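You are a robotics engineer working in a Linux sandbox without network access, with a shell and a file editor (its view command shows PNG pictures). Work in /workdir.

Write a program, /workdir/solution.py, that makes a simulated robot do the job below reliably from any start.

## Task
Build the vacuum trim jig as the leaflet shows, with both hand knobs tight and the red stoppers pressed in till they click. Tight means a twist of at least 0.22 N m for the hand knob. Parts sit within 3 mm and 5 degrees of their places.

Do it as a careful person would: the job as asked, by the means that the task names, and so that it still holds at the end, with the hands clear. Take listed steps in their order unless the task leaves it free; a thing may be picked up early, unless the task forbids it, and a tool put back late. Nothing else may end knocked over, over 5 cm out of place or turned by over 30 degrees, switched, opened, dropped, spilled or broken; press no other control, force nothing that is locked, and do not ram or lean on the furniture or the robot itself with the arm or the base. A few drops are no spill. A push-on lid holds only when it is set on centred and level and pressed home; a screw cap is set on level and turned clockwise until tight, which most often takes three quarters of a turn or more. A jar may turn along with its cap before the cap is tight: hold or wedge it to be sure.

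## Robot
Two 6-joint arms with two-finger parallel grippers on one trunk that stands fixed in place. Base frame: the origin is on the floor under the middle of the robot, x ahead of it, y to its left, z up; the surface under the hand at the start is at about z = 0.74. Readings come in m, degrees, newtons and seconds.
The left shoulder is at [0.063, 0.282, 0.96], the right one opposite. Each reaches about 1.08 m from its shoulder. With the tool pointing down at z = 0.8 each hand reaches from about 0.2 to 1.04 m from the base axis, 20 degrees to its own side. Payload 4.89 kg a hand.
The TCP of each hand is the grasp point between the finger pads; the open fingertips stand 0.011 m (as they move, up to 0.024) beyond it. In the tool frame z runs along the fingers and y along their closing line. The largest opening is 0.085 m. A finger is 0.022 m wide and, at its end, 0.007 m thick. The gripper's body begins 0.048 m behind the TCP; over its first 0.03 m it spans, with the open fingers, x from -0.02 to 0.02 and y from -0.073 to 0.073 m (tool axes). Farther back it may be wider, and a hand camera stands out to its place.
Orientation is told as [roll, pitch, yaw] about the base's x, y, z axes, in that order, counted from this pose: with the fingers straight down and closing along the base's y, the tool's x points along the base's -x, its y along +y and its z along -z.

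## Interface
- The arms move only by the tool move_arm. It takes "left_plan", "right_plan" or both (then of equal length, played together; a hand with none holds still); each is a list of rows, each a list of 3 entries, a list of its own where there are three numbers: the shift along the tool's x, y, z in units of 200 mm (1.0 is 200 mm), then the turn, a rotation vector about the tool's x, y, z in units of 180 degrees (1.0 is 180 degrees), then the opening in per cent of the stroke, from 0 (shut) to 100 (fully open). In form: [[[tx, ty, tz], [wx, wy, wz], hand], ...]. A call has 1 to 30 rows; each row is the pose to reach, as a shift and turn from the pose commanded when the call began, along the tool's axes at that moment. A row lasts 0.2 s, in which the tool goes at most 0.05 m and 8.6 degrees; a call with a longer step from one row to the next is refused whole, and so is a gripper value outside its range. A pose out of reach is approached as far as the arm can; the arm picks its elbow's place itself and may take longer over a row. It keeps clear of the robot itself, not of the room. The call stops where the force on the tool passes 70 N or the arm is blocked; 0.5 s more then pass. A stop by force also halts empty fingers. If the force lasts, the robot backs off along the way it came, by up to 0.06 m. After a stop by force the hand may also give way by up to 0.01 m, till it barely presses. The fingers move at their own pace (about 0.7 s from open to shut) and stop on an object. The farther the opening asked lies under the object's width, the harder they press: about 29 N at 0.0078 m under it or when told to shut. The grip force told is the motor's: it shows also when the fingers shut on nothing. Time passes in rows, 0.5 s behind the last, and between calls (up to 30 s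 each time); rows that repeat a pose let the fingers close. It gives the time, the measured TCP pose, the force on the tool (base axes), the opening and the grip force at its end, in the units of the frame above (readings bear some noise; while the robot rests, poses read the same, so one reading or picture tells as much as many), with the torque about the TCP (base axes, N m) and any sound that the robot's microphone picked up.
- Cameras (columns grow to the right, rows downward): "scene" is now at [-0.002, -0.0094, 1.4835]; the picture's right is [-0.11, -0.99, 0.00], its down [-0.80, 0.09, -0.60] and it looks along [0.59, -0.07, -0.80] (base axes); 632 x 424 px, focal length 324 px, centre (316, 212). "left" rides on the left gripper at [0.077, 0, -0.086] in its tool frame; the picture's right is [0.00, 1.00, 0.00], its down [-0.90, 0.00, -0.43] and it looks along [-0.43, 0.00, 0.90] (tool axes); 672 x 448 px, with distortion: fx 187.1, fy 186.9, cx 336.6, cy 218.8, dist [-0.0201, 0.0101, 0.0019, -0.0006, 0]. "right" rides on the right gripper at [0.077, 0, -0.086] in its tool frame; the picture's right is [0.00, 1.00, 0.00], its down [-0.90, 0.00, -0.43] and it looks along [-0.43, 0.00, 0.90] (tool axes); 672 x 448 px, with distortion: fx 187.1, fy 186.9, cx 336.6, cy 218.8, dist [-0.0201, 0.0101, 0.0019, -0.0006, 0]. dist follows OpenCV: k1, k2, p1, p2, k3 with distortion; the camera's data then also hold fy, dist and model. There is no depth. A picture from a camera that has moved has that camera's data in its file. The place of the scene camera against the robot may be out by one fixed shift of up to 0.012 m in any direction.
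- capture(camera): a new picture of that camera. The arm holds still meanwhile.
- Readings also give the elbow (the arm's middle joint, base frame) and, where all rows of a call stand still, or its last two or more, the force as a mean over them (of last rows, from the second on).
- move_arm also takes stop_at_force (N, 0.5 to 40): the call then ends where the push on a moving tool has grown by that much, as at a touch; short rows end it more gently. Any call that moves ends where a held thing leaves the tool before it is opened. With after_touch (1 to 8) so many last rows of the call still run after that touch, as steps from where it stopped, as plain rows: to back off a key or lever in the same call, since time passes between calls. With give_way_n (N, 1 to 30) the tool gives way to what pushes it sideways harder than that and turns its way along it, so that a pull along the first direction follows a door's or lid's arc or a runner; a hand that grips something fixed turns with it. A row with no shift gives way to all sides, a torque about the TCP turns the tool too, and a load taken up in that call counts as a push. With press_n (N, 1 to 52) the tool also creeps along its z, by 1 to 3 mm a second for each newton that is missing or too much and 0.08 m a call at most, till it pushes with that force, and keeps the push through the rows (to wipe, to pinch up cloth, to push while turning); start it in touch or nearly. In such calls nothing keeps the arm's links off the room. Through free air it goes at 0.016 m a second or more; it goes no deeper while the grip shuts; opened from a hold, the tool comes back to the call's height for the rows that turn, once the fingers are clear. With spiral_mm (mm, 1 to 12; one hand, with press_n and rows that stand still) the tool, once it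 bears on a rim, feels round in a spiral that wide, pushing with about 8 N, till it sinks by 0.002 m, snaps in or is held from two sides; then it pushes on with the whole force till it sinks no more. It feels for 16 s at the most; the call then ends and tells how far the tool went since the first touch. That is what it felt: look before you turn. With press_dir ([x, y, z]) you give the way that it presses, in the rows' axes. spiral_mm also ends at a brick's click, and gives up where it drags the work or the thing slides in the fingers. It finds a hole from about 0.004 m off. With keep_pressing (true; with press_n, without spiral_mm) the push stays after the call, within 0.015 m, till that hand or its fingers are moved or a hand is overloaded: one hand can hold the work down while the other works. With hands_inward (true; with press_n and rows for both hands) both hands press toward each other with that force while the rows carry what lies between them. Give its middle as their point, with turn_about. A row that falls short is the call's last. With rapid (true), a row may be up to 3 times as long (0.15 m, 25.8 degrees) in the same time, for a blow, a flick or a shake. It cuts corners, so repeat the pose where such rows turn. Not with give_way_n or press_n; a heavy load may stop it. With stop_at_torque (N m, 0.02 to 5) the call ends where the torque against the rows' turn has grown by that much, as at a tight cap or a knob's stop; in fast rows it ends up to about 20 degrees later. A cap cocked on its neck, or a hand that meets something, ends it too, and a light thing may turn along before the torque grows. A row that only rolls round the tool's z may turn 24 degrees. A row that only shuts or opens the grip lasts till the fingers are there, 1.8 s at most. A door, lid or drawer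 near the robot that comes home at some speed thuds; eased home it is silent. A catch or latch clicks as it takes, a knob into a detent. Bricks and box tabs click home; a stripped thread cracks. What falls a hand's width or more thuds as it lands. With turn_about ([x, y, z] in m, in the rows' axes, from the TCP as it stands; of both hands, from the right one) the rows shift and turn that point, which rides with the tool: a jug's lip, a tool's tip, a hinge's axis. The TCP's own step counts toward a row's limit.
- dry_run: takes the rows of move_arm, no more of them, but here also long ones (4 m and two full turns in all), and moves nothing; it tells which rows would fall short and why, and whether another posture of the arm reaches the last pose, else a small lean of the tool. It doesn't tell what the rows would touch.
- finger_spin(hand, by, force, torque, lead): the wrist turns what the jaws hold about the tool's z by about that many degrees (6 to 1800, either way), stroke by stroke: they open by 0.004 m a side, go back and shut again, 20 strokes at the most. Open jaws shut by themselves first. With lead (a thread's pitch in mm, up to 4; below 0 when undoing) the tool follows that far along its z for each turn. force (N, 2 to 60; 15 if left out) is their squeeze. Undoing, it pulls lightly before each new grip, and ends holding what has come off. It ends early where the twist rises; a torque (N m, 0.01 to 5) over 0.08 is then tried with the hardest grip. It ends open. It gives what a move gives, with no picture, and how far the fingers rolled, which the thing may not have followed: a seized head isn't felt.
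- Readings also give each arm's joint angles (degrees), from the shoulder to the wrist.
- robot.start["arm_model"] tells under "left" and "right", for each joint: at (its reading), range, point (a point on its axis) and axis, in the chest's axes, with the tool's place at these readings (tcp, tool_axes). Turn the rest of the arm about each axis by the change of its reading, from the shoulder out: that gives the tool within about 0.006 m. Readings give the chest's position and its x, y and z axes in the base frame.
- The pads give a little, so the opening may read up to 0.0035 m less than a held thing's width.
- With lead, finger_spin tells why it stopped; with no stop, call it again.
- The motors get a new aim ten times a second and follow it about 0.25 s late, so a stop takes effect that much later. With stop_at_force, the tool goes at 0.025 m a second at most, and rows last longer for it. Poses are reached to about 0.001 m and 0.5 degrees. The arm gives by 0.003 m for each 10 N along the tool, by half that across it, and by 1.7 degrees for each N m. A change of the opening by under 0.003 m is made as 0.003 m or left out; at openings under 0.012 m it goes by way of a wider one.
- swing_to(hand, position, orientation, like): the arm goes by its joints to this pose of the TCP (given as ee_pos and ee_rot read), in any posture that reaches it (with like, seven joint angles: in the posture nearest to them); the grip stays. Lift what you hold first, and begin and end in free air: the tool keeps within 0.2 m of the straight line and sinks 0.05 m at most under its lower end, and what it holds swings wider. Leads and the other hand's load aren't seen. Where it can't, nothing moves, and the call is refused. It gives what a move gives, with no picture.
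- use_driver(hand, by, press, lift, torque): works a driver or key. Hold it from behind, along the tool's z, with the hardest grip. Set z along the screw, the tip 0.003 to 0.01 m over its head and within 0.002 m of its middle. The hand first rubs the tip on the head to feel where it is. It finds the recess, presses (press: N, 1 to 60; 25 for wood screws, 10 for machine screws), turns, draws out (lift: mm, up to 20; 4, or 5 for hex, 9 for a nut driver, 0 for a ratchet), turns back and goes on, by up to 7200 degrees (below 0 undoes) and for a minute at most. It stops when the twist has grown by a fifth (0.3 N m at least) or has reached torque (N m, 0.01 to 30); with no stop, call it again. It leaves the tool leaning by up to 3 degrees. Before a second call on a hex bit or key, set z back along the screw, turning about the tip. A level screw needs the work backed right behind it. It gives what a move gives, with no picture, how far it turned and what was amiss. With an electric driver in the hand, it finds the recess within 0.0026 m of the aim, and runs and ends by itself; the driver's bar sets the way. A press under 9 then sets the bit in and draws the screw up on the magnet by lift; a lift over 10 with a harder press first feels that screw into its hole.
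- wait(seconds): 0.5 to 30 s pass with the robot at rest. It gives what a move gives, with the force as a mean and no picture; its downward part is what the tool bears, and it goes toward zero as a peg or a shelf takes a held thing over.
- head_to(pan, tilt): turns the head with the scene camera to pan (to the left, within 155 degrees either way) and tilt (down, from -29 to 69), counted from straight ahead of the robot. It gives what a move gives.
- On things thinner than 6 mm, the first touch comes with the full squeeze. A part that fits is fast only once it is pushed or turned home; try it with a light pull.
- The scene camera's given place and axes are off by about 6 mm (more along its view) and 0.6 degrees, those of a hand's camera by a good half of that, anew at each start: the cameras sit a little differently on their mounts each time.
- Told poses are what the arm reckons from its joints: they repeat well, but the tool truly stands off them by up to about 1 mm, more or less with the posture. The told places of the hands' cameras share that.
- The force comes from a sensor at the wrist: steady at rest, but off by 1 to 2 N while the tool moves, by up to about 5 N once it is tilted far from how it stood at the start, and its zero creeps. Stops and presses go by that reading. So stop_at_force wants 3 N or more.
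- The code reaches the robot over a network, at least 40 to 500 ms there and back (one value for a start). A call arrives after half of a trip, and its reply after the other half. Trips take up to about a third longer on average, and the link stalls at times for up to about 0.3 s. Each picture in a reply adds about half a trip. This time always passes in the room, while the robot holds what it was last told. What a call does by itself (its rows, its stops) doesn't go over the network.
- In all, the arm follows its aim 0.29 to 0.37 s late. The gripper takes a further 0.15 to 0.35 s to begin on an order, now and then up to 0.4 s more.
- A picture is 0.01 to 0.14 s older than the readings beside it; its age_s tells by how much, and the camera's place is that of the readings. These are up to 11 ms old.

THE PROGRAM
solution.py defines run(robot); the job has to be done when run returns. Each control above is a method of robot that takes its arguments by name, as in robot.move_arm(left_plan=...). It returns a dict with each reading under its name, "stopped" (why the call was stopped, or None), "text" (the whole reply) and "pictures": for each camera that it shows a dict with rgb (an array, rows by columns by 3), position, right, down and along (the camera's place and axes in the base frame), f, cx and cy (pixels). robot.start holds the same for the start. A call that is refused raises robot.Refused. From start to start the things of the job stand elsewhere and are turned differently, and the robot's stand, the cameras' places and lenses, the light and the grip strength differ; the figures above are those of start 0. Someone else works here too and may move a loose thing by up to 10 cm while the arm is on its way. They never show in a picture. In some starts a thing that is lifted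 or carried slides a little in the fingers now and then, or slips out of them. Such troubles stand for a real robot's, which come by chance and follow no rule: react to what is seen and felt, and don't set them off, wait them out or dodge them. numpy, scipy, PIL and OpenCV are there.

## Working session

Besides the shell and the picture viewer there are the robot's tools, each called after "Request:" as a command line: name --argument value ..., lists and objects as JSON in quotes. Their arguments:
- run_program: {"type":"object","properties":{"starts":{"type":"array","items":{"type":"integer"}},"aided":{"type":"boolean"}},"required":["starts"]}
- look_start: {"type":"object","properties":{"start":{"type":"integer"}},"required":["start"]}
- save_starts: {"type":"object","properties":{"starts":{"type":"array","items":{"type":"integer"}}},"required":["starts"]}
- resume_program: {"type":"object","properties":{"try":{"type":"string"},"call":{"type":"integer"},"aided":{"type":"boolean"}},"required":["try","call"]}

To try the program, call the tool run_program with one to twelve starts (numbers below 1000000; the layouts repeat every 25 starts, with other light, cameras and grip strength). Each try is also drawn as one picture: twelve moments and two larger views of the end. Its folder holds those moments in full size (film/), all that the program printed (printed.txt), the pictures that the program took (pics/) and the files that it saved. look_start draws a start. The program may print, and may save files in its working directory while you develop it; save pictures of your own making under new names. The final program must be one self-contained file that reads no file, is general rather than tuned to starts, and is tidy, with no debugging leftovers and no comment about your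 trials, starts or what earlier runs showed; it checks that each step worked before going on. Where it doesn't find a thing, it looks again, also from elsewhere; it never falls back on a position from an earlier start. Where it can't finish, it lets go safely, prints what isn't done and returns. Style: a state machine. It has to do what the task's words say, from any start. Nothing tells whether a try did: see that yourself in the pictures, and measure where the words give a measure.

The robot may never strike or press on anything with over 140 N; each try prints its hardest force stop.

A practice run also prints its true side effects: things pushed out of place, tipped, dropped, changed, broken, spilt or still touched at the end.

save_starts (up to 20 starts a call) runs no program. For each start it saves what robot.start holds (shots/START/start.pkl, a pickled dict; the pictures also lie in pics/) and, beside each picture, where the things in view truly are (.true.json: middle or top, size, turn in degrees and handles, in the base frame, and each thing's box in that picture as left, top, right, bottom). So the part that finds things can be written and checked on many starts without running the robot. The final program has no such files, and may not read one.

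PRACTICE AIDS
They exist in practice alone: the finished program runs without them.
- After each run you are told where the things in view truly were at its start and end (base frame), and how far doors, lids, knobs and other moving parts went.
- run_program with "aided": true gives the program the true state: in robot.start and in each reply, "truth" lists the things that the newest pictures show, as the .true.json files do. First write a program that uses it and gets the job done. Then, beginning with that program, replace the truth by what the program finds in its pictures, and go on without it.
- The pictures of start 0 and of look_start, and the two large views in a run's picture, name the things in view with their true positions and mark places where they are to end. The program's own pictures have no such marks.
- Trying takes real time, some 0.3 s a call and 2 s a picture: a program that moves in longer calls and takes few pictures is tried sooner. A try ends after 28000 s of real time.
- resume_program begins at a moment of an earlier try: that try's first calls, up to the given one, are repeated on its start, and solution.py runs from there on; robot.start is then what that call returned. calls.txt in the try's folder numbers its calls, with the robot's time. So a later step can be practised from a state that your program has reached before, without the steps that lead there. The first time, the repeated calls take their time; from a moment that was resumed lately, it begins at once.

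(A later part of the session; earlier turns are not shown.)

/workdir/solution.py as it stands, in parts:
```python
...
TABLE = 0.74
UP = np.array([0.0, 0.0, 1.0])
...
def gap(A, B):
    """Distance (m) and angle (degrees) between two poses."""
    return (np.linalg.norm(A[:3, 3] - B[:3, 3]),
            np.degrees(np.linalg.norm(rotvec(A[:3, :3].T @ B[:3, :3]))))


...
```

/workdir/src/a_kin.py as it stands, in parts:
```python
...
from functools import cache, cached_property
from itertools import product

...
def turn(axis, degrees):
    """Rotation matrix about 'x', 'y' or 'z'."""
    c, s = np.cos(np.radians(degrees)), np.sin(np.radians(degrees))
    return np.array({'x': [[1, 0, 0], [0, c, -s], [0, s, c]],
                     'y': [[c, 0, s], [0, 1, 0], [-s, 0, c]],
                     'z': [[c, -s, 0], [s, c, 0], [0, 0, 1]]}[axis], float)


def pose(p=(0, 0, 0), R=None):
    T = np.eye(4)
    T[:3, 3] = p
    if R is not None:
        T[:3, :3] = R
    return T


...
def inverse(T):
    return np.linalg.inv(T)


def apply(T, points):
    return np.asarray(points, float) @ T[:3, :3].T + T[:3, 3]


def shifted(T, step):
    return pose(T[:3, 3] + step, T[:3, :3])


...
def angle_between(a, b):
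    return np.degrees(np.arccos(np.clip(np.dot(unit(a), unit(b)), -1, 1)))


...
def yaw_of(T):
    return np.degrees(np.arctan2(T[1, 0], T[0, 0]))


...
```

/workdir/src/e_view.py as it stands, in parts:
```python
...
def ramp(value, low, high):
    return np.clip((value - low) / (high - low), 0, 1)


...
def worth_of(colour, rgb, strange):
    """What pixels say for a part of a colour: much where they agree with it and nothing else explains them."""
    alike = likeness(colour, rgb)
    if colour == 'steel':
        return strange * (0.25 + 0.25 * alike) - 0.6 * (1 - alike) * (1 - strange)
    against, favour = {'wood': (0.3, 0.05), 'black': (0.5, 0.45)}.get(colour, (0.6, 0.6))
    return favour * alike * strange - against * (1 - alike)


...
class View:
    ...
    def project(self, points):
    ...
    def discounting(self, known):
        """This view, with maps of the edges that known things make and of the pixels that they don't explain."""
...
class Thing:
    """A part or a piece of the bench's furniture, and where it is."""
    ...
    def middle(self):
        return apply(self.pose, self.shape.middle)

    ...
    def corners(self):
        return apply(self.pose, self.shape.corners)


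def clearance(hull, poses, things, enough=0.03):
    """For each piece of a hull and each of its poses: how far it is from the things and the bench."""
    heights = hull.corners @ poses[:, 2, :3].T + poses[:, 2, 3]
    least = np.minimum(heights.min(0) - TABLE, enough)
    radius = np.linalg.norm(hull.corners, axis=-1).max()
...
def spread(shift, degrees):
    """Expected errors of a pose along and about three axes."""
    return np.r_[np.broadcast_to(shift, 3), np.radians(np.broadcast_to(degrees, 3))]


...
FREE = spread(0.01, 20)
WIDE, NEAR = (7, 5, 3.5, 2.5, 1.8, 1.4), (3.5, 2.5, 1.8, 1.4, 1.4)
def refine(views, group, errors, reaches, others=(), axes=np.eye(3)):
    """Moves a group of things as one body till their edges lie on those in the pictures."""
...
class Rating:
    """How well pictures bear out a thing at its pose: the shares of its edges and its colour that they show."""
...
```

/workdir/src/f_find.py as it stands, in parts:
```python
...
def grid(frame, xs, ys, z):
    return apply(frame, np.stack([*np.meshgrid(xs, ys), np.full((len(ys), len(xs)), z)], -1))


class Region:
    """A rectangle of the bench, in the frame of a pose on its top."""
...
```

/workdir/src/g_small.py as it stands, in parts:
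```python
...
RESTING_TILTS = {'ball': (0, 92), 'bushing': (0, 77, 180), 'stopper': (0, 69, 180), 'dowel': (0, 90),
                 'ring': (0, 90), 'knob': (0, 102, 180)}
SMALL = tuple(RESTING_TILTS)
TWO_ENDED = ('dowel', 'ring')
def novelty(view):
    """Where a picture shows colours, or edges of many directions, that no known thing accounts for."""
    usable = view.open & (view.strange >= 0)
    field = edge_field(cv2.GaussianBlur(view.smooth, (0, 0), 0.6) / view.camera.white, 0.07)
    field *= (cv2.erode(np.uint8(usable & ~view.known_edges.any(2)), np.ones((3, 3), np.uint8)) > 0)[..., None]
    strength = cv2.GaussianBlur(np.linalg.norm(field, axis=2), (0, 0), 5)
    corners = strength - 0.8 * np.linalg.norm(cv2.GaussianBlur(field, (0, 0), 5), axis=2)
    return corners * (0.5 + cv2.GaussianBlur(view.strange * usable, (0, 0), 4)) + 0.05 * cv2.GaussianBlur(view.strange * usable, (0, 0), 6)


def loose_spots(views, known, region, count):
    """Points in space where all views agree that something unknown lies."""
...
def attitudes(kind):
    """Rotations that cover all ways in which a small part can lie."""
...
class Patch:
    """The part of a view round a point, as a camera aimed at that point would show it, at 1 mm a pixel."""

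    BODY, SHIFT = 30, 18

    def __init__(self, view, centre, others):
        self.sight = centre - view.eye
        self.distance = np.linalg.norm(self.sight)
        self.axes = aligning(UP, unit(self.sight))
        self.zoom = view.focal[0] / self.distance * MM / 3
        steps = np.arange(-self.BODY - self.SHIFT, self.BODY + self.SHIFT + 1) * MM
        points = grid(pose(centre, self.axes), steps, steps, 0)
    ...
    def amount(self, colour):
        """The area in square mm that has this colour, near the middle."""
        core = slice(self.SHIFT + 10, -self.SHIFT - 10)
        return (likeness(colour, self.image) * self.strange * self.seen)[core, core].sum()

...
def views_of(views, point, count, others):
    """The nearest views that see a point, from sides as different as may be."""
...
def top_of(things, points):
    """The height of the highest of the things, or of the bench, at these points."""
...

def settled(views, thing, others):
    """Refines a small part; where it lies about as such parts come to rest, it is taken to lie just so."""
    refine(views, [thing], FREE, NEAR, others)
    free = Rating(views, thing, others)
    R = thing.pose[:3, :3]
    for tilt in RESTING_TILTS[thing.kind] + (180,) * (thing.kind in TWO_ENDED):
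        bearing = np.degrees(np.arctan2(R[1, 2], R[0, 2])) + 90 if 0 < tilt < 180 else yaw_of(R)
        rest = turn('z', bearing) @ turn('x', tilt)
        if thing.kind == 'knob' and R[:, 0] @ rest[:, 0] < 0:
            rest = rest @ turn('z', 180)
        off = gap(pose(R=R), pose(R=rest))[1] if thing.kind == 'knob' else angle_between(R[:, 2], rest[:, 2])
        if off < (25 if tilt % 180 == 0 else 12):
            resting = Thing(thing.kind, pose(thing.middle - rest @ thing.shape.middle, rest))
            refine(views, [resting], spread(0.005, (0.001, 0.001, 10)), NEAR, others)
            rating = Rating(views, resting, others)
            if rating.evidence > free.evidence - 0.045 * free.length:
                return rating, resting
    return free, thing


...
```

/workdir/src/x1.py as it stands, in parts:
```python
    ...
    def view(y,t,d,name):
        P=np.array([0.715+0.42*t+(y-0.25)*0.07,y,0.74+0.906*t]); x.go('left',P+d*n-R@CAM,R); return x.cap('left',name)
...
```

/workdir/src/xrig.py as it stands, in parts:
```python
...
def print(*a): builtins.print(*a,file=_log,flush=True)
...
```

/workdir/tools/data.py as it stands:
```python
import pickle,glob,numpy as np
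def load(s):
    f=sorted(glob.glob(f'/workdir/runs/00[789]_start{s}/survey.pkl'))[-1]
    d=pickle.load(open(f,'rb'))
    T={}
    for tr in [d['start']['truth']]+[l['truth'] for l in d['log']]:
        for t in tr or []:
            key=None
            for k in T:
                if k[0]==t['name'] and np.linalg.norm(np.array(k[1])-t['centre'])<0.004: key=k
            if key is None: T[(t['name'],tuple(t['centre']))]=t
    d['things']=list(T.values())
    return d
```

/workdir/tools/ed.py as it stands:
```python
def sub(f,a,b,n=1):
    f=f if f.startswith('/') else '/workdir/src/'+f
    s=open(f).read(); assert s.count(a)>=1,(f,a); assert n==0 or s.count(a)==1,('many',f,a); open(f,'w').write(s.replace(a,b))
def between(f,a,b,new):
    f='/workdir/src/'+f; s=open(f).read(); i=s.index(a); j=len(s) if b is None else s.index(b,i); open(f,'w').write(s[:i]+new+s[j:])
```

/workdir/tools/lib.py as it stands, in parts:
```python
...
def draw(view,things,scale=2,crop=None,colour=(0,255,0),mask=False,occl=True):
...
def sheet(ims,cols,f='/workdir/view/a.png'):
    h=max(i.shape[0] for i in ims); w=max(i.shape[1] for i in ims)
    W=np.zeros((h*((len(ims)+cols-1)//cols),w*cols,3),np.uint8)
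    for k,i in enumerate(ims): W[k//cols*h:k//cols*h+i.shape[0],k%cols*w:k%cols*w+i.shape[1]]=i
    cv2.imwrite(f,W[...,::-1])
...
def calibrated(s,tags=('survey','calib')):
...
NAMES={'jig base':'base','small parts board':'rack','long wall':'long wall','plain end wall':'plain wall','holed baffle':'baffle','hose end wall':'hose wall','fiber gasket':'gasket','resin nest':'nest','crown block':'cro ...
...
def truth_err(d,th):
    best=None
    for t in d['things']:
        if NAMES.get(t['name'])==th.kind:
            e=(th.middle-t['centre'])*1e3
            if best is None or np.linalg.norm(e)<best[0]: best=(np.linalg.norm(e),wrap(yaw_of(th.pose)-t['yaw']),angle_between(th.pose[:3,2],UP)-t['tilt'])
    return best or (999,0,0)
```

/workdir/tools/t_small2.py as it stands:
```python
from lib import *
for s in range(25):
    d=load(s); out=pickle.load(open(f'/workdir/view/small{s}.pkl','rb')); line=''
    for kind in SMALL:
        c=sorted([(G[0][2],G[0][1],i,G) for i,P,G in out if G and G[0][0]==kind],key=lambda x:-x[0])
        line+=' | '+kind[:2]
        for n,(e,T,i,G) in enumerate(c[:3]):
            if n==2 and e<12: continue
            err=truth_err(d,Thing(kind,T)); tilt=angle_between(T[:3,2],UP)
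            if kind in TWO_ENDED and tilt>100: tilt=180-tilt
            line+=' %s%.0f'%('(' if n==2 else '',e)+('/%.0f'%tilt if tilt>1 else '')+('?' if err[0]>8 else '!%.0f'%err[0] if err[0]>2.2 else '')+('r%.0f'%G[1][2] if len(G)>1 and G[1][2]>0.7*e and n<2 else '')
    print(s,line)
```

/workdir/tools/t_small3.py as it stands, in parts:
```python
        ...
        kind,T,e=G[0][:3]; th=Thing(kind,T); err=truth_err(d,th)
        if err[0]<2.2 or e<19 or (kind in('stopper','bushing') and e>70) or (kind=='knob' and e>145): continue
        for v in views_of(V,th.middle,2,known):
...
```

View /workdir/view/a.png

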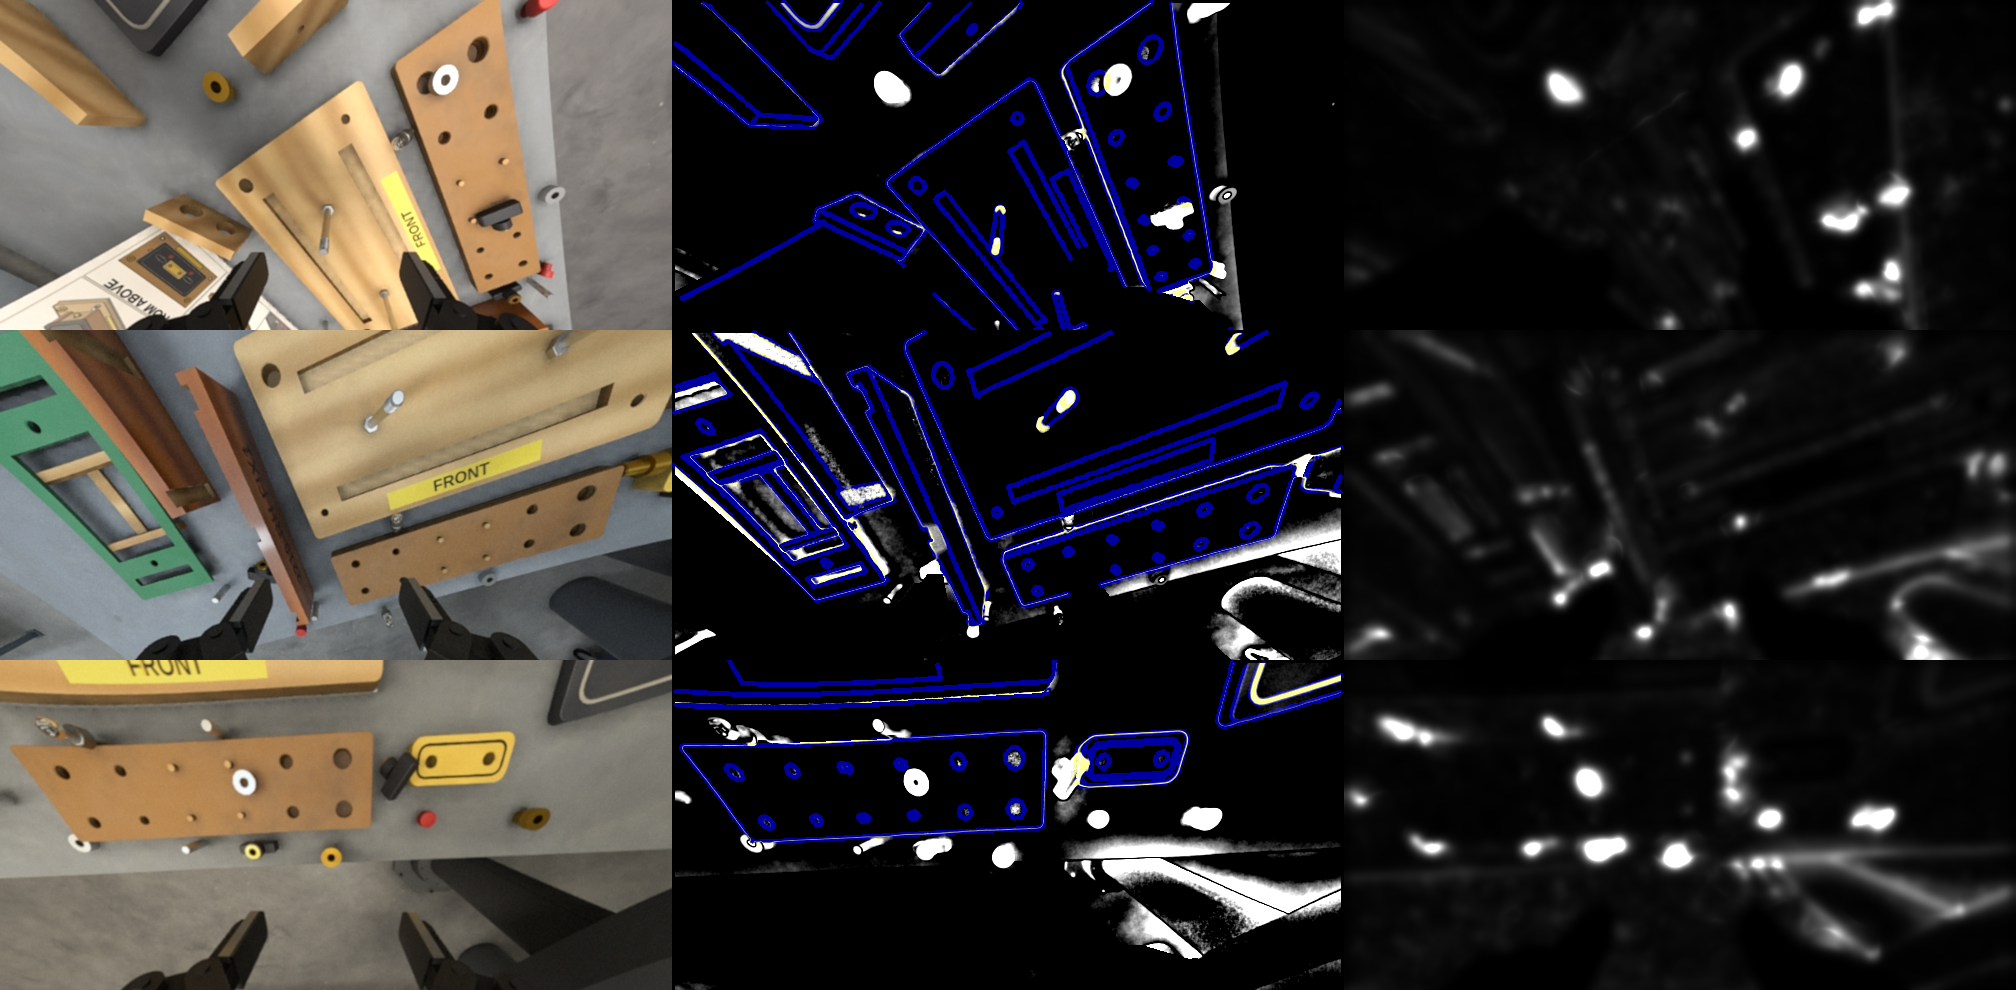

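```bash
cd /workdir; python3 - <<'E'
import sys; sys.path.insert(0,'tools')
from ed import *
sub('g_small.py',"    return corners * (0.5 + cv2.GaussianBlur(view.strange * usable, (0, 0), 4)) + 0.05 * cv2.GaussianBlur(view.strange * usable, (0, 0), 6)\n",
"    strange = cv2.GaussianBlur(view.strange * usable, (0, 0), 5)\n    return corners * (0.5 + strange) + 0.08 * strange ** 2\n")
sub('g_small.py',"BODY, SHIFT = 30, 18","BODY, SHIFT = 28, 22")
between('g_small.py','def settled(',None,'''def unlikeliness(thing, others):
    """What speaks against a pose of a small part: that it floats, or sinks into something, or is a rare one."""
    tilt = angle_between(thing.pose[:3, 2], UP)
    if thing.corners[:, 2].max() < top_of(others, thing.middle[None])[0] + 0.006:
        return np.inf
    room = clearance(thing.shape.hull, thing.pose[None], others).min() / MM
    sunk = (TABLE - thing.corners[:, 2].min()) / MM if tilt < 3 else -room
    rare = 8 * (3 < tilt < 177) + 14 * (thing.kind == 'ring' and 20 < tilt < 160) + 20 * (thing.kind == 'ball' and tilt > 110)
    return rare + 4 * max(room - 1.2, 0) + 4 * max(sunk - 2, 0)


class Guess:
    """A small part at a pose, with what the pictures and its support say for it."""

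    def __init__(self, views, thing, others):
        self.thing, self.rating = thing, Rating(views, thing, others)
        self.worth = self.rating.evidence - unlikeliness(thing, others)


def settled(views, thing, others):
    """Refines a small part; where it lies about as such parts come to rest, it is taken to lie just so."""
    refine(views, [thing], FREE, NEAR, others)
    if thing.kind in TWO_ENDED and thing.pose[2, 2] < 0:
        thing.pose = thing.pose @ pose(2 * thing.shape.middle, turn('x', 180))
    R = thing.pose[:3, :3]
    bearing = np.degrees(np.arctan2(R[1, 2], R[0, 2])) + 90
    if thing.kind != 'knob':
        thing.pose[:3, :3] = turn('z', bearing) @ turn('x', angle_between(R[:, 2], UP))
    free = Guess(views, thing, others)
    for tilt in RESTING_TILTS[thing.kind]:
        rest = turn('z', bearing if 0 < tilt < 180 else yaw_of(R)) @ turn('x', tilt)
        off = min(gap(pose(R=R), pose(R=rest @ turn('z', spin)))[1] for spin in (0, 180))
        if (off if thing.kind == 'knob' else angle_between(R[:, 2], rest[:, 2])) < (30 if tilt % 180 == 0 else 12):
            resting = Thing(thing.kind, pose(thing.middle - rest @ thing.shape.middle, rest))
            refine(views, [resting], spread(0.005, (0.001, 0.001, 10)), NEAR, others)
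            guess = Guess(views, resting, others)
            if guess.worth > free.worth - 0.04 * free.rating.length:
                return guess
    return free


def identify(views, spot, kinds, others):
    """Guesses at the small part near a spot: the best for each of the kinds that its colour allows."""
    views = views_of(views, spot, 4, others)
    patches = [Patch(view, spot, others) for view in views]
    if len(patches) < 2:
        return []
    steps = np.arange(-14, 15, 2) * MM
    offsets = np.array(list(product(steps, steps, np.arange(-26, 15, 2) * MM)))
    ground = top_of(others, grid(pose(spot), 2 * steps, 2 * steps, 0).reshape(-1, 3)).max()
    guesses = []
    for kind in kinds:
        shape, rotations = SHAPES[kind], attitudes(kind)
        colour, least = {'stopper': ('red', 50), 'bushing': ('brass', 80), 'knob': ('black', 200)}.get(kind, ('grey', 25))
        if np.mean([patch.amount(colour) for patch in patches]) < least:
            continue
        scores = sum(patch.scores(shape, rotations, offsets) for patch in patches)
        foot = (rotations[:, 2] @ (shape.corners - shape.middle).T).min(1)[:, None] + spot[2] + offsets[:, 2]
        scores[(foot < TABLE - 0.003) | (foot > ground + 0.004)] = -np.inf
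        best, place = scores.max(1), scores.argmax(1)
        tries = []
        for attempt in range(4 if kind in ('knob', 'ball') else 2):
            k = np.argmax(best if attempt else np.where(rotations[:, 2, 2] == 1, best, -np.inf))
            R = rotations[k]
            tries.append(settled(views, Thing(kind, pose(spot + offsets[place[k]] - R @ shape.middle, R)), others))
            alike = rotations[:, :, 2] @ R[:, 2] > 0.9
            best[alike & (np.abs(rotations[:, :, 0] @ R[:, 0]) > 0.9) if kind == 'knob' else alike] = -np.inf
        guesses.append(max(tries, key=lambda guess: guess.worth))
    return sorted(guesses, key=lambda guess: -guess.worth)


def find_small(views, wanted, known, region):
    """The wanted small parts, a kind for each, as far as the views show them; and the spots still in doubt."""
    views = [view.discounting(known) for view in views]
    sure, doubtful, wanted = [], [], list(wanted)
    for spot in loose_spots(views, known, region, len(wanted) + 8):
        taken = [guesses[0].thing for guesses in doubtful if guesses[0].worth > 25] + sure
        if not wanted or any(thing.touches(spot, 0.006) for thing in taken):
            continue
        guesses = identify(views, spot, sorted(set(wanted)), known + sure)
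        if guesses and guesses[0].worth > 75 and all(g.worth < 0.7 * guesses[0].worth for g in guesses[1:]):
            sure.append(guesses[0].thing)
            wanted.remove(guesses[0].thing.kind)
        elif guesses:
            doubtful.append(guesses)
    return sure, doubtful
''')
sub('e_view.py','''        return apply(self.pose, self.shape.corners)
''','''        return apply(self.pose, self.shape.corners)

    def touches(self, point, margin):
        local = apply(inverse(self.pose), point)[:, None]
        return any(np.maximum(normals @ local - high, low - normals @ local).max() < margin
                   for normals, low, high in self.shape.solids)
''')
E
cat > tools/t_small.py <<'E'
from lib import *
_id=identify
def identify(views,P,kinds,others):
    G=_id(views,P,kinds,others)
    out.append((len(out),P,[(g.thing.kind,g.thing.pose,g.worth,g.rating.edges,g.rating.colour,g.rating.length,g.rating.evidence) for g in G])); return G
for s in map(int,sys.argv[1:]):
    d=calibrated(s); t0=time.time(); V=d['views']; reg=Region(d['bench'],(-0.52,0.52),(-0.275,0.25)); out=[]
    known=[Thing(*k) for k in pickle.load(open(f'/workdir/view/big{s}.pkl','rb'))]
    find_small(V,SMALL*2,known,reg)
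    print(s,'time %.1f'%(time.time()-t0),len(out),flush=True); pickle.dump(out,open(f'/workdir/view/small{s}.pkl','wb'))
E
cd tools; export OMP_NUM_THREADS=1 OPENBLAS_NUM_THREADS=1; python3 -m cProfile -s tottime t_small.py 16 | head -25
```

```text
16 time 28.2 0
         11934027 function calls (11916047 primitive calls) in 28.862 seconds

   Ordered by: internal time

   ncalls  tottime  percall  cumtime  percall filename:lineno(function)
   224853    3.730    0.000    3.730    0.000 {method 'reduce' of 'numpy.ufunc' objects}
      212    2.800    0.013    2.800    0.013 {built-in method scipy.sparse._sparsetools.csr_matvecs}
    62793    2.534    0.000    5.333    0.000 b_shape.py:34(crossing)
   188379    1.393    0.000    1.584    0.000 b_shape.py:38(<genexpr>)
    18866    1.384    0.000    6.769    0.000 b_shape.py:164(hides)
      755    1.102    0.001    1.102    0.001 {built-in method numpy.ascontiguousarray}
      212    0.999    0.005   13.639    0.064 g_small.py:79(scores)
   256283    0.953    0.000    0.953    0.000 {method 'reshape' of 'numpy.ndarray' objects}
      401    0.669    0.002    0.669    0.002 {GaussianBlur}
    22458    0.652    0.000    1.202    0.000 e_view.py:115(project)
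     5592    0.623    0.000    7.704    0.001 e_view.py:231(edge_offsets)
     7405    0.623    0.000    3.029    0.000 e_view.py:206(hidden_by)
   202414    0.580    0.000    0.609    0.000 a_kin.py:42(apply)
    72382    0.558    0.000    1.852    0.000 _linalg.py:2623(norm)
      424    0.541    0.001    0.598    0.001 g_small.py:73(cells)
    27375    0.437    0.000    1.125    0.000 numeric.py:1556(cross)
     1144    0.419    0.000    4.618    0.004 b_shape.py:194(showing)
     6038    0.377    0.000    4.246    0.001 b_shape.py:172(outline)
   561796    0.368    0.000    0.368    0.000 {built-in method numpy.asarray}
```

```bash
cd /workdir/tools; sed -i 's/^for s in map(int,sys.argv\[1:\]):/import lib; lib.identify=identify\nfor s in map(int,sys.argv[1:]):/' t_small.py; export OMP_NUM_THREADS=1 OPENBLAS_NUM_THREADS=1; (python3 t_small.py 0 2 4 6 8 10 12 14 16 18 20 22 24 > /tmp/a.txt 2>&1 &  python3 t_small.py 1 3 5 7 9 11 13 15 17 19 21 23 > /tmp/b.txt 2>&1; wait); cat /tmp/a.txt /tmp/b.txt | tr '\n' ';'; echo; python3 t_small2.py;  python3 t_small3.py $(seq 0 24)
```

```text
0 time 24.2 20;2 time 24.8 20;4 time 21.7 20;6 time 24.9 20;8 time 22.7 19;10 time 24.4 19;12 time 22.9 18;14 time 28.0 20;16 time 26.4 20;18 time 24.3 20;20 time 24.4 19;22 time 26.5 20;24 time 22.7 20;1 time 23.8 20;3 time 27.0 18;5 time 30.3 20;7 time 29.1 20;9 time 23.6 18;11 time 24.4 19;13 time 24.3 19;15 time 26.6 20;17 time 25.1 19;19 time 23.8 19;21 time 25.5 19;23 time 23.3 19;
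0  | ba 41 33/92 | bu 135? 87 | st 87? 81? | do 46 43 | ri 131 118 | kn 132/102? 111/102?
1  | ba 71 49 | bu 156 147 | st 93 56 | do 37 30 | ri 128 127 | kn 144/102 142/102
2  | ba 63 47 | bu 119 117 | st 96 55? | do 50 36 (20/90? | ri 89 13/90r10 | kn 101/102 91/102?
3  | ba 54 43 | bu 156 129 | st 115/180 73 | do 50 41 | ri 107 49 (12? | kn 158/88 133/102
4  | ba 68 40 | bu 168 132 | st 88 70? | do 30 25 | ri 123 121 | kn 140/102 100/102
5  | ba 40 30/43 | bu 123 103 | st 89? 88 | do 44 40 | ri 118 110 | kn 127/102 123/102?
6  | ba 34 28 | bu 122 103 | st 88 72? | do 43 32 | ri 115 94 | kn 100/102 84/102
7  | ba 44 36 | bu 130 121 | st 63 44? | do 41 33 | ri 113 92 | kn 124/102 95/54
8  | ba 42 27 | bu 119 97 | st 90? 85? | do 39 38 | ri 86 80 | kn 110/56 96/102?
9  | ba 48 48 | bu 160 121 | st 77? 27? | do 53 23 | ri 141 111 | kn 144/102 105/102?
10  | ba 32/33 16/37 | bu 153 150 | st 96? 84? | do 46 36 | ri 123 117 | kn 174/180? 127/102
11  | ba 64 39 | bu 156 138 | st 94? 92? | do 48 30 | ri 115 111 | kn 141/102? 134/102?
12  | ba 59 54 (18/47? | bu 165 143 | st 86? 30/180!4 | do 53 47 (27/30? | ri 118 106 | kn 127/102
13  | ba 37 33 | bu 129 115 | st 84? 83? | do 49 35 | ri 149 83 | kn 114/180? 98/56?
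14  | ba 58 49 | bu 111? 99 | st 97? 82? | do 39 14/90? | ri 125 119 | kn 166/89? 125/81?
15  | ba 52 50 | bu 148 138 | st 93? 85 | do 33 29 | ri 114 106 | kn 144/180 130/102
16  | ba 32 -inf/8? | bu 131 124 | st 80? 53/72? | do 42 4/41? | ri 114 106 | kn 121/90? 112/180?
17  | ba 37 36 | bu 91 85 | st 76? 44? | do 49 36 | ri 121 117 | kn 100/102? 87/102?
18  | ba 48 43 | bu 127 61/77 | st 87 80? | do 40 28 | ri 110 94 | kn 133/102 130/91
19  | ba 58 28 | bu 156 125 | st 100? 82? | do 45 34 (13/77? | ri 112 90 | kn 128/102 117/92?
20  | ba 45 44 | bu 155 154 | st 80? 53? | do 40 36 | ri 131 129 | kn 135? 127/102?
21  | ba 49!2 31 | bu 115 61 | st 81 76 | do 42 23 | ri 129 94 | kn 103/180 100/90
22  | ba 34 24/45 | bu 112 55/77 | st 72? 63? | do 50 38 | ri 88 87 | kn 93/180 82/102?
23  | ba 57 49 | bu 159 138 | st 96? 52? | do 54 45 | ri 113 106 | kn 138/72 112/97
24  | ba 43 41 | bu 131 66/77 | st 74? 45? | do 34 30 | ri 117 92 | kn 133/102 78/92?
12 missed hand knob 0 [  28. -196.   34.] spot 20 mm (13, [('ball', 18), ('dowel', 16)])Traceback (most recent call last):
  File "/workdir/tools/t_small3.py", line 15, in <module>
    near=min([(np.linalg.norm(P-t['centre']),i,[(g[0],round(g[2])) for g in G]) for i,P,G in out])
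                                                      ~~~~~^^^^^^
OverflowError: cannot convert float infinity to integer
```

```bash
cd /workdir/tools; sed -i 's/round(g\[2\])/round(max(g[2],-99))/' t_small3.py; sed -i "s/e<19 or (kind in('stopper','bushing') and e>70) or (kind=='knob' and e>145)/e<11 or (kind in('stopper','bushing') and e>50) or (kind=='knob' and e>70)/" t_small3.py; python3 t_small3.py $(seq 0 24); python3 - <<'E'
from lib import *
ims=[]
for s,rel in [(16,(105,-111,16)),(12,(28,-196,34))]:
    d=calibrated(s); known=[Thing(*k) for k in pickle.load(open(f'/workdir/view/big{s}.pkl','rb'))]
    P=apply(d['bench'],np.array(rel)*MM)
    for i,Q,G in pickle.load(open(f'/workdir/view/small{s}.pkl','rb')):
        if np.linalg.norm(P-Q)<0.04: print(s,i,((Q-P)*1e3).round(),[(g[0],np.round(g[2]),np.round(g[6]),round(angle_between(g[1][:3,2],UP)),((Thing(g[0],g[1]).middle-P)*1e3).round()) for g in G])
    for v in views_of(d['views'],P,4,known):
        v=v.discounting(known); p=Patch(v,P,known); print([round(p.amount(c)) for c in('grey','black')])
        ims+=[cv2.resize(np.uint8(np.clip(p.image*110,0,255)),None,fx=2,fy=2),cv2.resize(np.uint8(np.dstack([p.strange,p.strange,p.seen])*255),None,fx=2,fy=2)]
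a=cv2.imread('/workdir/view/a.png')[...,::-1]
sheet(ims,8,'/workdir/view/b.png'); b=cv2.imread('/workdir/view/b.png')[...,::-1]; sheet([a,b],1)
E
```

```text
12 missed hand knob 0 [  28. -196.   34.] spot 20 mm (13, [('ball', 18), ('dowel', 16)])
16 missed dowel pin 0 [-207. -212.   17.] spot 26 mm (4, [('stopper', 53), ('ring', 25), ('ball', 10), ('dowel', 0)])
16 missed tooling ball 45 [ 105. -111.   16.] spot 6 mm (9, [('dowel', 4), ('ball', 2)])
16 9 [ 1. -5.  4.] [('dowel', np.float64(4.0), np.float64(12.0), 41, array([-3., -3., -0.])), ('ball', np.float64(2.0), np.float64(2.0), 0, array([2., 1., 2.]))]
[187, 175]
[235, 176]
[220, 212]
[246, 191]
12 13 [15. 13. -2.] [('ball', np.float64(18.0), np.float64(28.0), 47, array([3., 4., 6.])), ('dowel', np.float64(16.0), np.float64(16.0), 0, array([1., 2., 8.]))]
12 15 [-13. -15.  -2.] [('dowel', np.float64(3.0), np.float64(3.0), 0, array([-4., -4.,  0.])), ('ball', np.float64(-7.0), np.float64(14.0), 51, array([-5., -1.,  7.]))]
[533, 357]
[460, 320]
[387, 441]
[261, 278]
```

View /workdir/view/a.png

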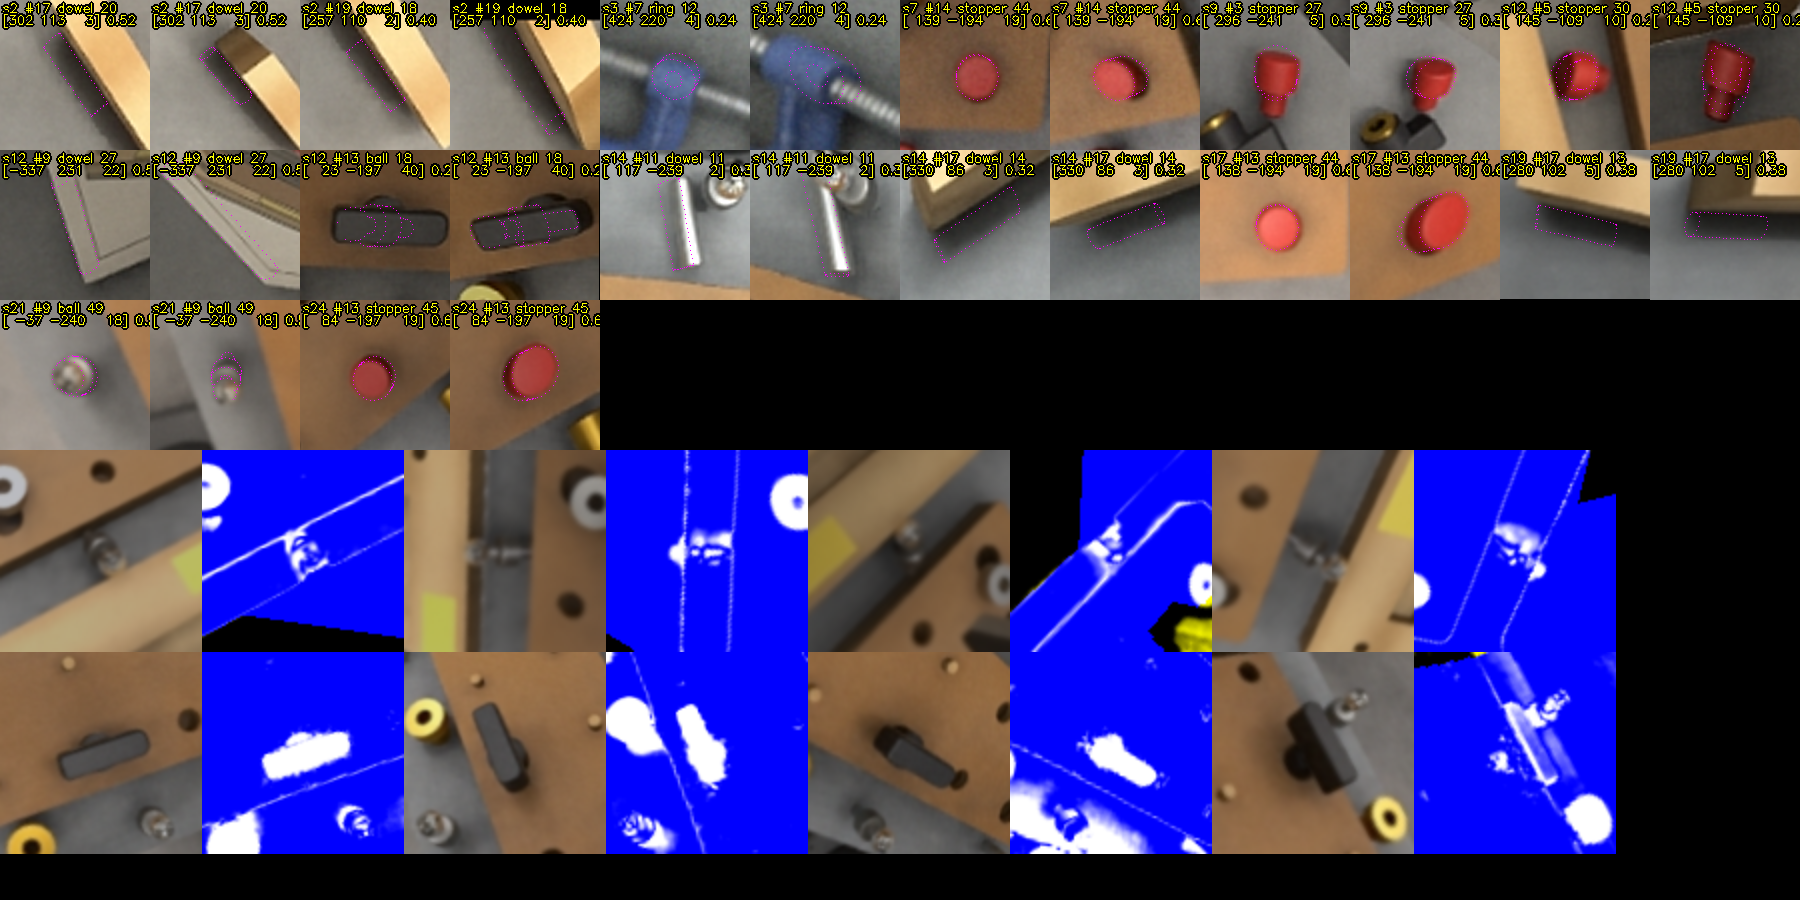

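```bash
cd /workdir/tools; cat > t_one.py <<'E'
from lib import *
import lib
_s=lib.settled
def settled(views,th,others):
    t0=angle_between(th.pose[:3,2],UP); m0=th.middle
    g=_s(views,th,others); r=g.rating
    print('  ',th.kind,'from %.0f'%t0,((m0-P)*1e3).round(),'-> free %.0f'%angle_between(th.pose[:3,2],UP),'%.0f'%angle_between(g.thing.pose[:3,2],UP),((g.thing.middle-P)*1e3).round(1),'worth %.0f ev %.0f edges %.2f len %.0f area %.0f'%(g.worth,r.evidence,r.edges,r.length,r.area))
    ims.extend(draw(v,[g.thing],3,(*(v.project(P)-22),*(v.project(P)+22)),colour=(255,0,255)) for v in views[:2]); return g
lib.settled=settled; ims=[]
for a in sys.argv[1:]:
    s,kind,x,y,z=a.split(','); s=int(s); print(a)
    d=calibrated(s); known=[Thing(*k) for k in pickle.load(open(f'/workdir/view/big{s}.pkl','rb'))]
    P=apply(d['bench'],np.array([x,y,z],float)*MM); V=[v.discounting(known) for v in d['views']]
    identify(V,P,[kind],known)
sheet(ims,12)
E
python3 t_one.py 9,stopper,296,-241,8 12,stopper,145,-109,8 14,dowel,113,-240,8 16,ball,105,-111,16 2,ring,$(python3 -c "
from lib import *
d=calibrated(2); t=[t for t in d['things'] if 'ring' in t['name'] and t['tilt']>0][0]; print(','.join(str(int(x)) for x in apply(inverse(d['bench']),t['centre'])*1e3))")
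```

```text
9,stopper,296,-241,8
   stopper from 0 [0. 2. 0.] -> free 10 0 [-0.1  0.2 -3.2] worth 27 ev 42 edges 0.39 len 128 area 66
   stopper from 164 [0. 0. 2.] -> free 169 180 [ 0.4  0.2 -0.1] worth 26 ev 29 edges 0.30 len 161 area 67
12,stopper,145,-109,8
   stopper from 0 [0. 2. 0.] -> free 2 0 [ 0.4 -0.5 -3.6] worth 16 ev 33 edges 0.34 len 104 area 74
   stopper from 169 [0. 2. 6.] -> free 174 180 [0.1 0.8 1.8] worth 28 ev 28 edges 0.27 len 147 area 76
14,dowel,113,-240,8
   dowel from 0 [-14.  10.   8.] -> free 2 0 [-14.8   9.1   8. ] worth 17 ev 17 edges 0.35 len 106 area 50
   dowel from 84 [ 0. -2. -4.] -> free 81 90 [-0.1 -1.4 -6. ] worth 12 ev 22 edges 0.33 len 116 area 68
16,ball,105,-111,16
   ball from 0 [2. 0. 2.] -> free 2 0 [1.9 0.4 2.3] worth 2 ev 2 edges 0.16 len 91 area 84
   ball from 40 [ 2. -2.  0.] -> free 35 35 [ 2.3 -1.2 -1.7] worth 2 ev 19 edges 0.31 len 102 area 92
   ball from 145 [ 2. -2.  4.] -> free 149 149 [ 2.6 -3.1  4.8] worth -21 ev 7 edges 0.24 len 114 area 99
   ball from 137 [ 0. -2. -2.] -> free 134 134 [-0.8  0.  -2. ] worth -14 ev 16 edges 0.27 len 109 area 93
2,ring,-353,-155,9
   ring from 0 [0. 0. 4.] -> free 8 0 [-2.9 -0.2  1.9] worth -7 ev 11 edges 0.24 len 117 area 98
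   ring from 90 [0. 0. 2.] -> free 84 90 [-0.1  0.8  1.2] worth 13 ev 35 edges 0.48 len 88 area 69
```

View /workdir/view/a.png

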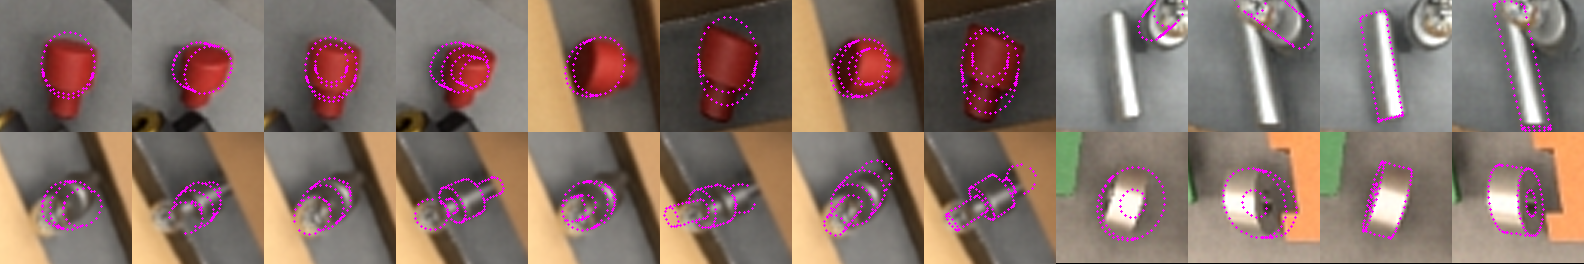

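```bash
cd /workdir; python3 - <<'E'
import sys; sys.path.insert(0,'tools')
from ed import *
sub('e_view.py',"        return strange * (0.25 + 0.25 * alike) - 0.6 * (1 - alike) * (1 - strange)","        return strange * (0.2 + 0.55 * alike * ramp(rgb.mean(-1), 0.7, 1.3)) - 0.6 * (1 - alike) * (1 - strange)")
sub('g_small.py',"""            refine(views, [resting], spread(0.005, (0.001, 0.001, 10)), NEAR, others)
""","""            refine(views, [resting], spread(0.005, (0.001, 0.001, 10)), NEAR, others)
            if rest_on(resting, others):
                refine(views, [resting], spread((0.005, 0.005, 0.0004), (0.001, 0.001, 10)), NEAR[1:], others)
""")
sub('g_small.py','''def settled(''','''def rest_on(thing, others):
    """Lets a part down onto what is just under it, or lifts it out of that; tells whether there is such a thing."""
    lifts = np.arange(-4, 4.1, 0.25) * MM
    free = clearance(thing.shape.hull, np.array([shifted(thing.pose, z * UP) for z in lifts]), others).min(0) > -1e-4
    if free[0] or not free[-1]:
        return False
    thing.pose = shifted(thing.pose, lifts[free][0] * UP)
    return True


def settled(''')
between('g_small.py',"        colour, least = {'stopper'","        if np.mean","""        colour, least = {'stopper': ('red', 50), 'bushing': ('brass', 80), 'knob': ('black', 120)}.get(kind, ('grey', 25))
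""")
between('g_small.py',"        best, place = scores.max(1)",None,'''        best, place = scores.max(1), scores.argmax(1)
        tilts = np.degrees(np.arccos(rotations[:, 2, 2]))
        bands = [np.flatnonzero((tilts >= low) & (tilts < high)) for low, high in pairwise((0, 1, 58, 95, 135, 181))]
        starts = [band[best[band].argmax()] for band in bands if len(band)]
        tries = [settled(views, Thing(kind, pose(spot + offsets[place[k]] - rotations[k] @ shape.middle, rotations[k])),
                         others) for k in starts if best[k] > max(0.5 * best.max(), 0)]
        guesses += sorted(tries, key=lambda guess: -guess.worth)[:1]
    return guesses


def find_small(views, wanted, known, region):
    """The wanted small parts, a kind for each, as far as the views show them."""
    found, wanted = [], list(wanted)

    def accept(guesses, least):
        for guess in sorted(guesses, key=lambda guess: -guess.worth):
            thing = guess.thing
            if guess.worth > least and thing.kind in wanted and not any(t.touches(thing.middle, 0.003) for t in found):
                found.append(thing)
                wanted.remove(thing.kind)

    for least in (24, 10):
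        if wanted:
            fresh, guesses = [view.discounting(known + found) for view in views], []
            for spot in loose_spots(fresh, known + found, region, len(wanted) + 5):
                if wanted and not any(thing.touches(spot, 0.004) for thing in found):
                    guesses += identify(fresh, spot, sorted(set(wanted)), known + found)
                    accept(guesses, 70 if {'bushing', 'knob', 'ring', 'stopper'} & set(wanted) else 35)
            accept(guesses, least)
    return found
''')
sub('a_kin.py','import product','import pairwise, product')
E
cat > tools/t_small.py <<'E'
from lib import *
for s in map(int,sys.argv[1:]):
    d=calibrated(s); t0=time.time(); V=d['views']; reg=Region(d['bench'],(-0.52,0.52),(-0.275,0.25)); out=[]
    known=[Thing(*k) for k in pickle.load(open(f'/workdir/view/big{s}.pkl','rb'))]
    F=find_small(V,SMALL*2,known,reg); t=time.time()-t0; line=''; V=[v.discounting(known) for v in V]
    for kind in SMALL:
        line+=' | '+kind[:2]
        for th in F:
            if th.kind!=kind: continue
            g=Guess(views_of(V,th.middle,4,known),th,known); err=truth_err(d,th); tilt=angle_between(th.pose[:3,2],UP)
            line+=' %.0f'%g.worth+('/%.0f'%tilt if tilt>1 else '')+('?' if err[0]>8 else '!%.0f'%err[0] if err[0]>2.2 else '')+('t%.0f'%err[2] if err[0]<8 and abs(err[2])>3 else '')
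    miss=[t['name'] for t in d['things'] if NAMES.get(t['name']) in SMALL and not any(np.linalg.norm(th.middle-t['centre'])<0.006 for th in F)]
    print(s,'%.0fs'%t,len(F),line,miss or '',flush=True); pickle.dump([(t.kind,t.pose) for t in F],open(f'/workdir/view/small{s}.pkl','wb'))
E
cd tools; export OMP_NUM_THREADS=1 OPENBLAS_NUM_THREADS=1; (python3 t_small.py 0 2 4 6 8 10 12 14 16 18 20 22 24 > /tmp/a.txt 2>&1 &  python3 t_small.py 1 3 5 7 9 11 13 15 17 19 21 23 > /tmp/b.txt 2>&1; wait); cat /tmp/a.txt /tmp/b.txt | sort -n
```

```text
0 24s 12  | ba 36 32/92 | bu 135? 87 | st 88? 84? | do 43 43 | ri 149 139 | kn 149/102? 109/102? 
1 23s 12  | ba 63 41 | bu 156 146 | st 83 56 | do 39 32 | ri 144 139 | kn 152/102 144/102 
2 30s 12  | ba 57 41 | bu 119 119 | st 96 55? | do 48 37 | ri 109 15/90 | kn 90/102? 103/102 
3 31s 12  | ba 46 37 | bu 157 128 | st 116/180 73 | do 46 27 | ri 121 56t-180 | kn 158/88 133/102 
4 21s 12  | ba 62 36 | bu 168 132 | st 87 70? | do 33 24 | ri 132 132 | kn 100/102 141/102 
5 31s 12  | ba 30 19/43 | bu 122 103 | st 89? 99 | do 42 39 | ri 113 133 | kn 121/102? 134/102 
6 31s 12  | ba 29 23 | bu 122 103 | st 73? 88 | do 41 28 | ri 133 110 | kn 100/102 83/102 
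7 24s 12  | ba 38 32 | bu 128 122 | st 64 45? | do 41 30 | ri 129 99 | kn 111/102 97/54 
8 33s 12  | ba 36 21 | bu 118 97 | st 89? 85? | do 40 38 | ri 97 87 | kn 96/102? 110/56 
9 20s 12  | ba 41 49 | bu 160 126 | st 78/71? 77? | do 51 25 | ri 157 123 | kn 144/102 100/102? 
10 32s 11  | ba 26/33 | bu 151 153 | st 95? 80? | do 38 45 | ri 131 126 | kn 172/180? 133/102 ['tooling ball']
11 21s 12  | ba 58 34 | bu 155 140 | st 95? 91? | do 48 28 | ri 128 123 | kn 134/102? 141/102? 
12 28s 12  | ba 50 42 | bu 165 143 | st 86? 60/69 | do 48 46/30? | ri 116 128 | kn 136/102 90 ['dowel pin']
13 22s 12  | ba 31 26t-4 | bu 116 129 | st 83? 85? | do 46 27 | ri 170 105 | kn 113/180? 99/56? 
14 25s 12  | ba 53 31t-5 | bu 111? 101 | st 97? 82? | do 40 35/87!3 | ri 132 140 | kn 166/89? 125/81? 
15 21s 12  | ba 47 44 | bu 147 138 | st 94? 84 | do 32 30 | ri 122 124 | kn 141/180 128/102 
16 26s 11  | ba 25 | bu 124 132 | st 81? 53/72? | do 39 43 | ri 118 126 | kn 106/180? 121/90? ['tooling ball']
17 20s 12  | ba 30 29 | bu 85 92 | st 76? 44? | do 46 35 | ri 127 135 | kn 98/102? 86/102? 
18 20s 12  | ba 45 39 | bu 125 61/77 | st 87 80? | do 43 30 | ri 103 120 | kn 133/102 130/91 
19 26s 12  | ba 51 22 | bu 150 124 | st 101? 85? | do 45 34 | ri 102 125 | kn 117/92? 128/102 
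20 23s 12  | ba 46 39 | bu 153 119 | st 68? 54? | do 39 36 | ri 140 144 | kn 127/102? 126? 
21 25s 12  | ba 47/3 28 | bu 114 59 | st 77/3 81 | do 42 23 | ri 105 141 | kn 99/180 100/90 
22 26s 12  | ba 30 19/45 | bu 112 55/77 | st 72? 55? | do 50 38 | ri 97 98/2 | kn 90/178 82/102? 
23 22s 12  | ba 50 45 | bu 159 138 | st 95? 52? | do 44 43 | ri 121 131 | kn 112/97t-5 139/72 
24 25s 12  | ba 37 35 | bu 131 67/77 | st 74? 45? | do 36 32 | ri 107 158 | kn 132/102 78/92? 
```

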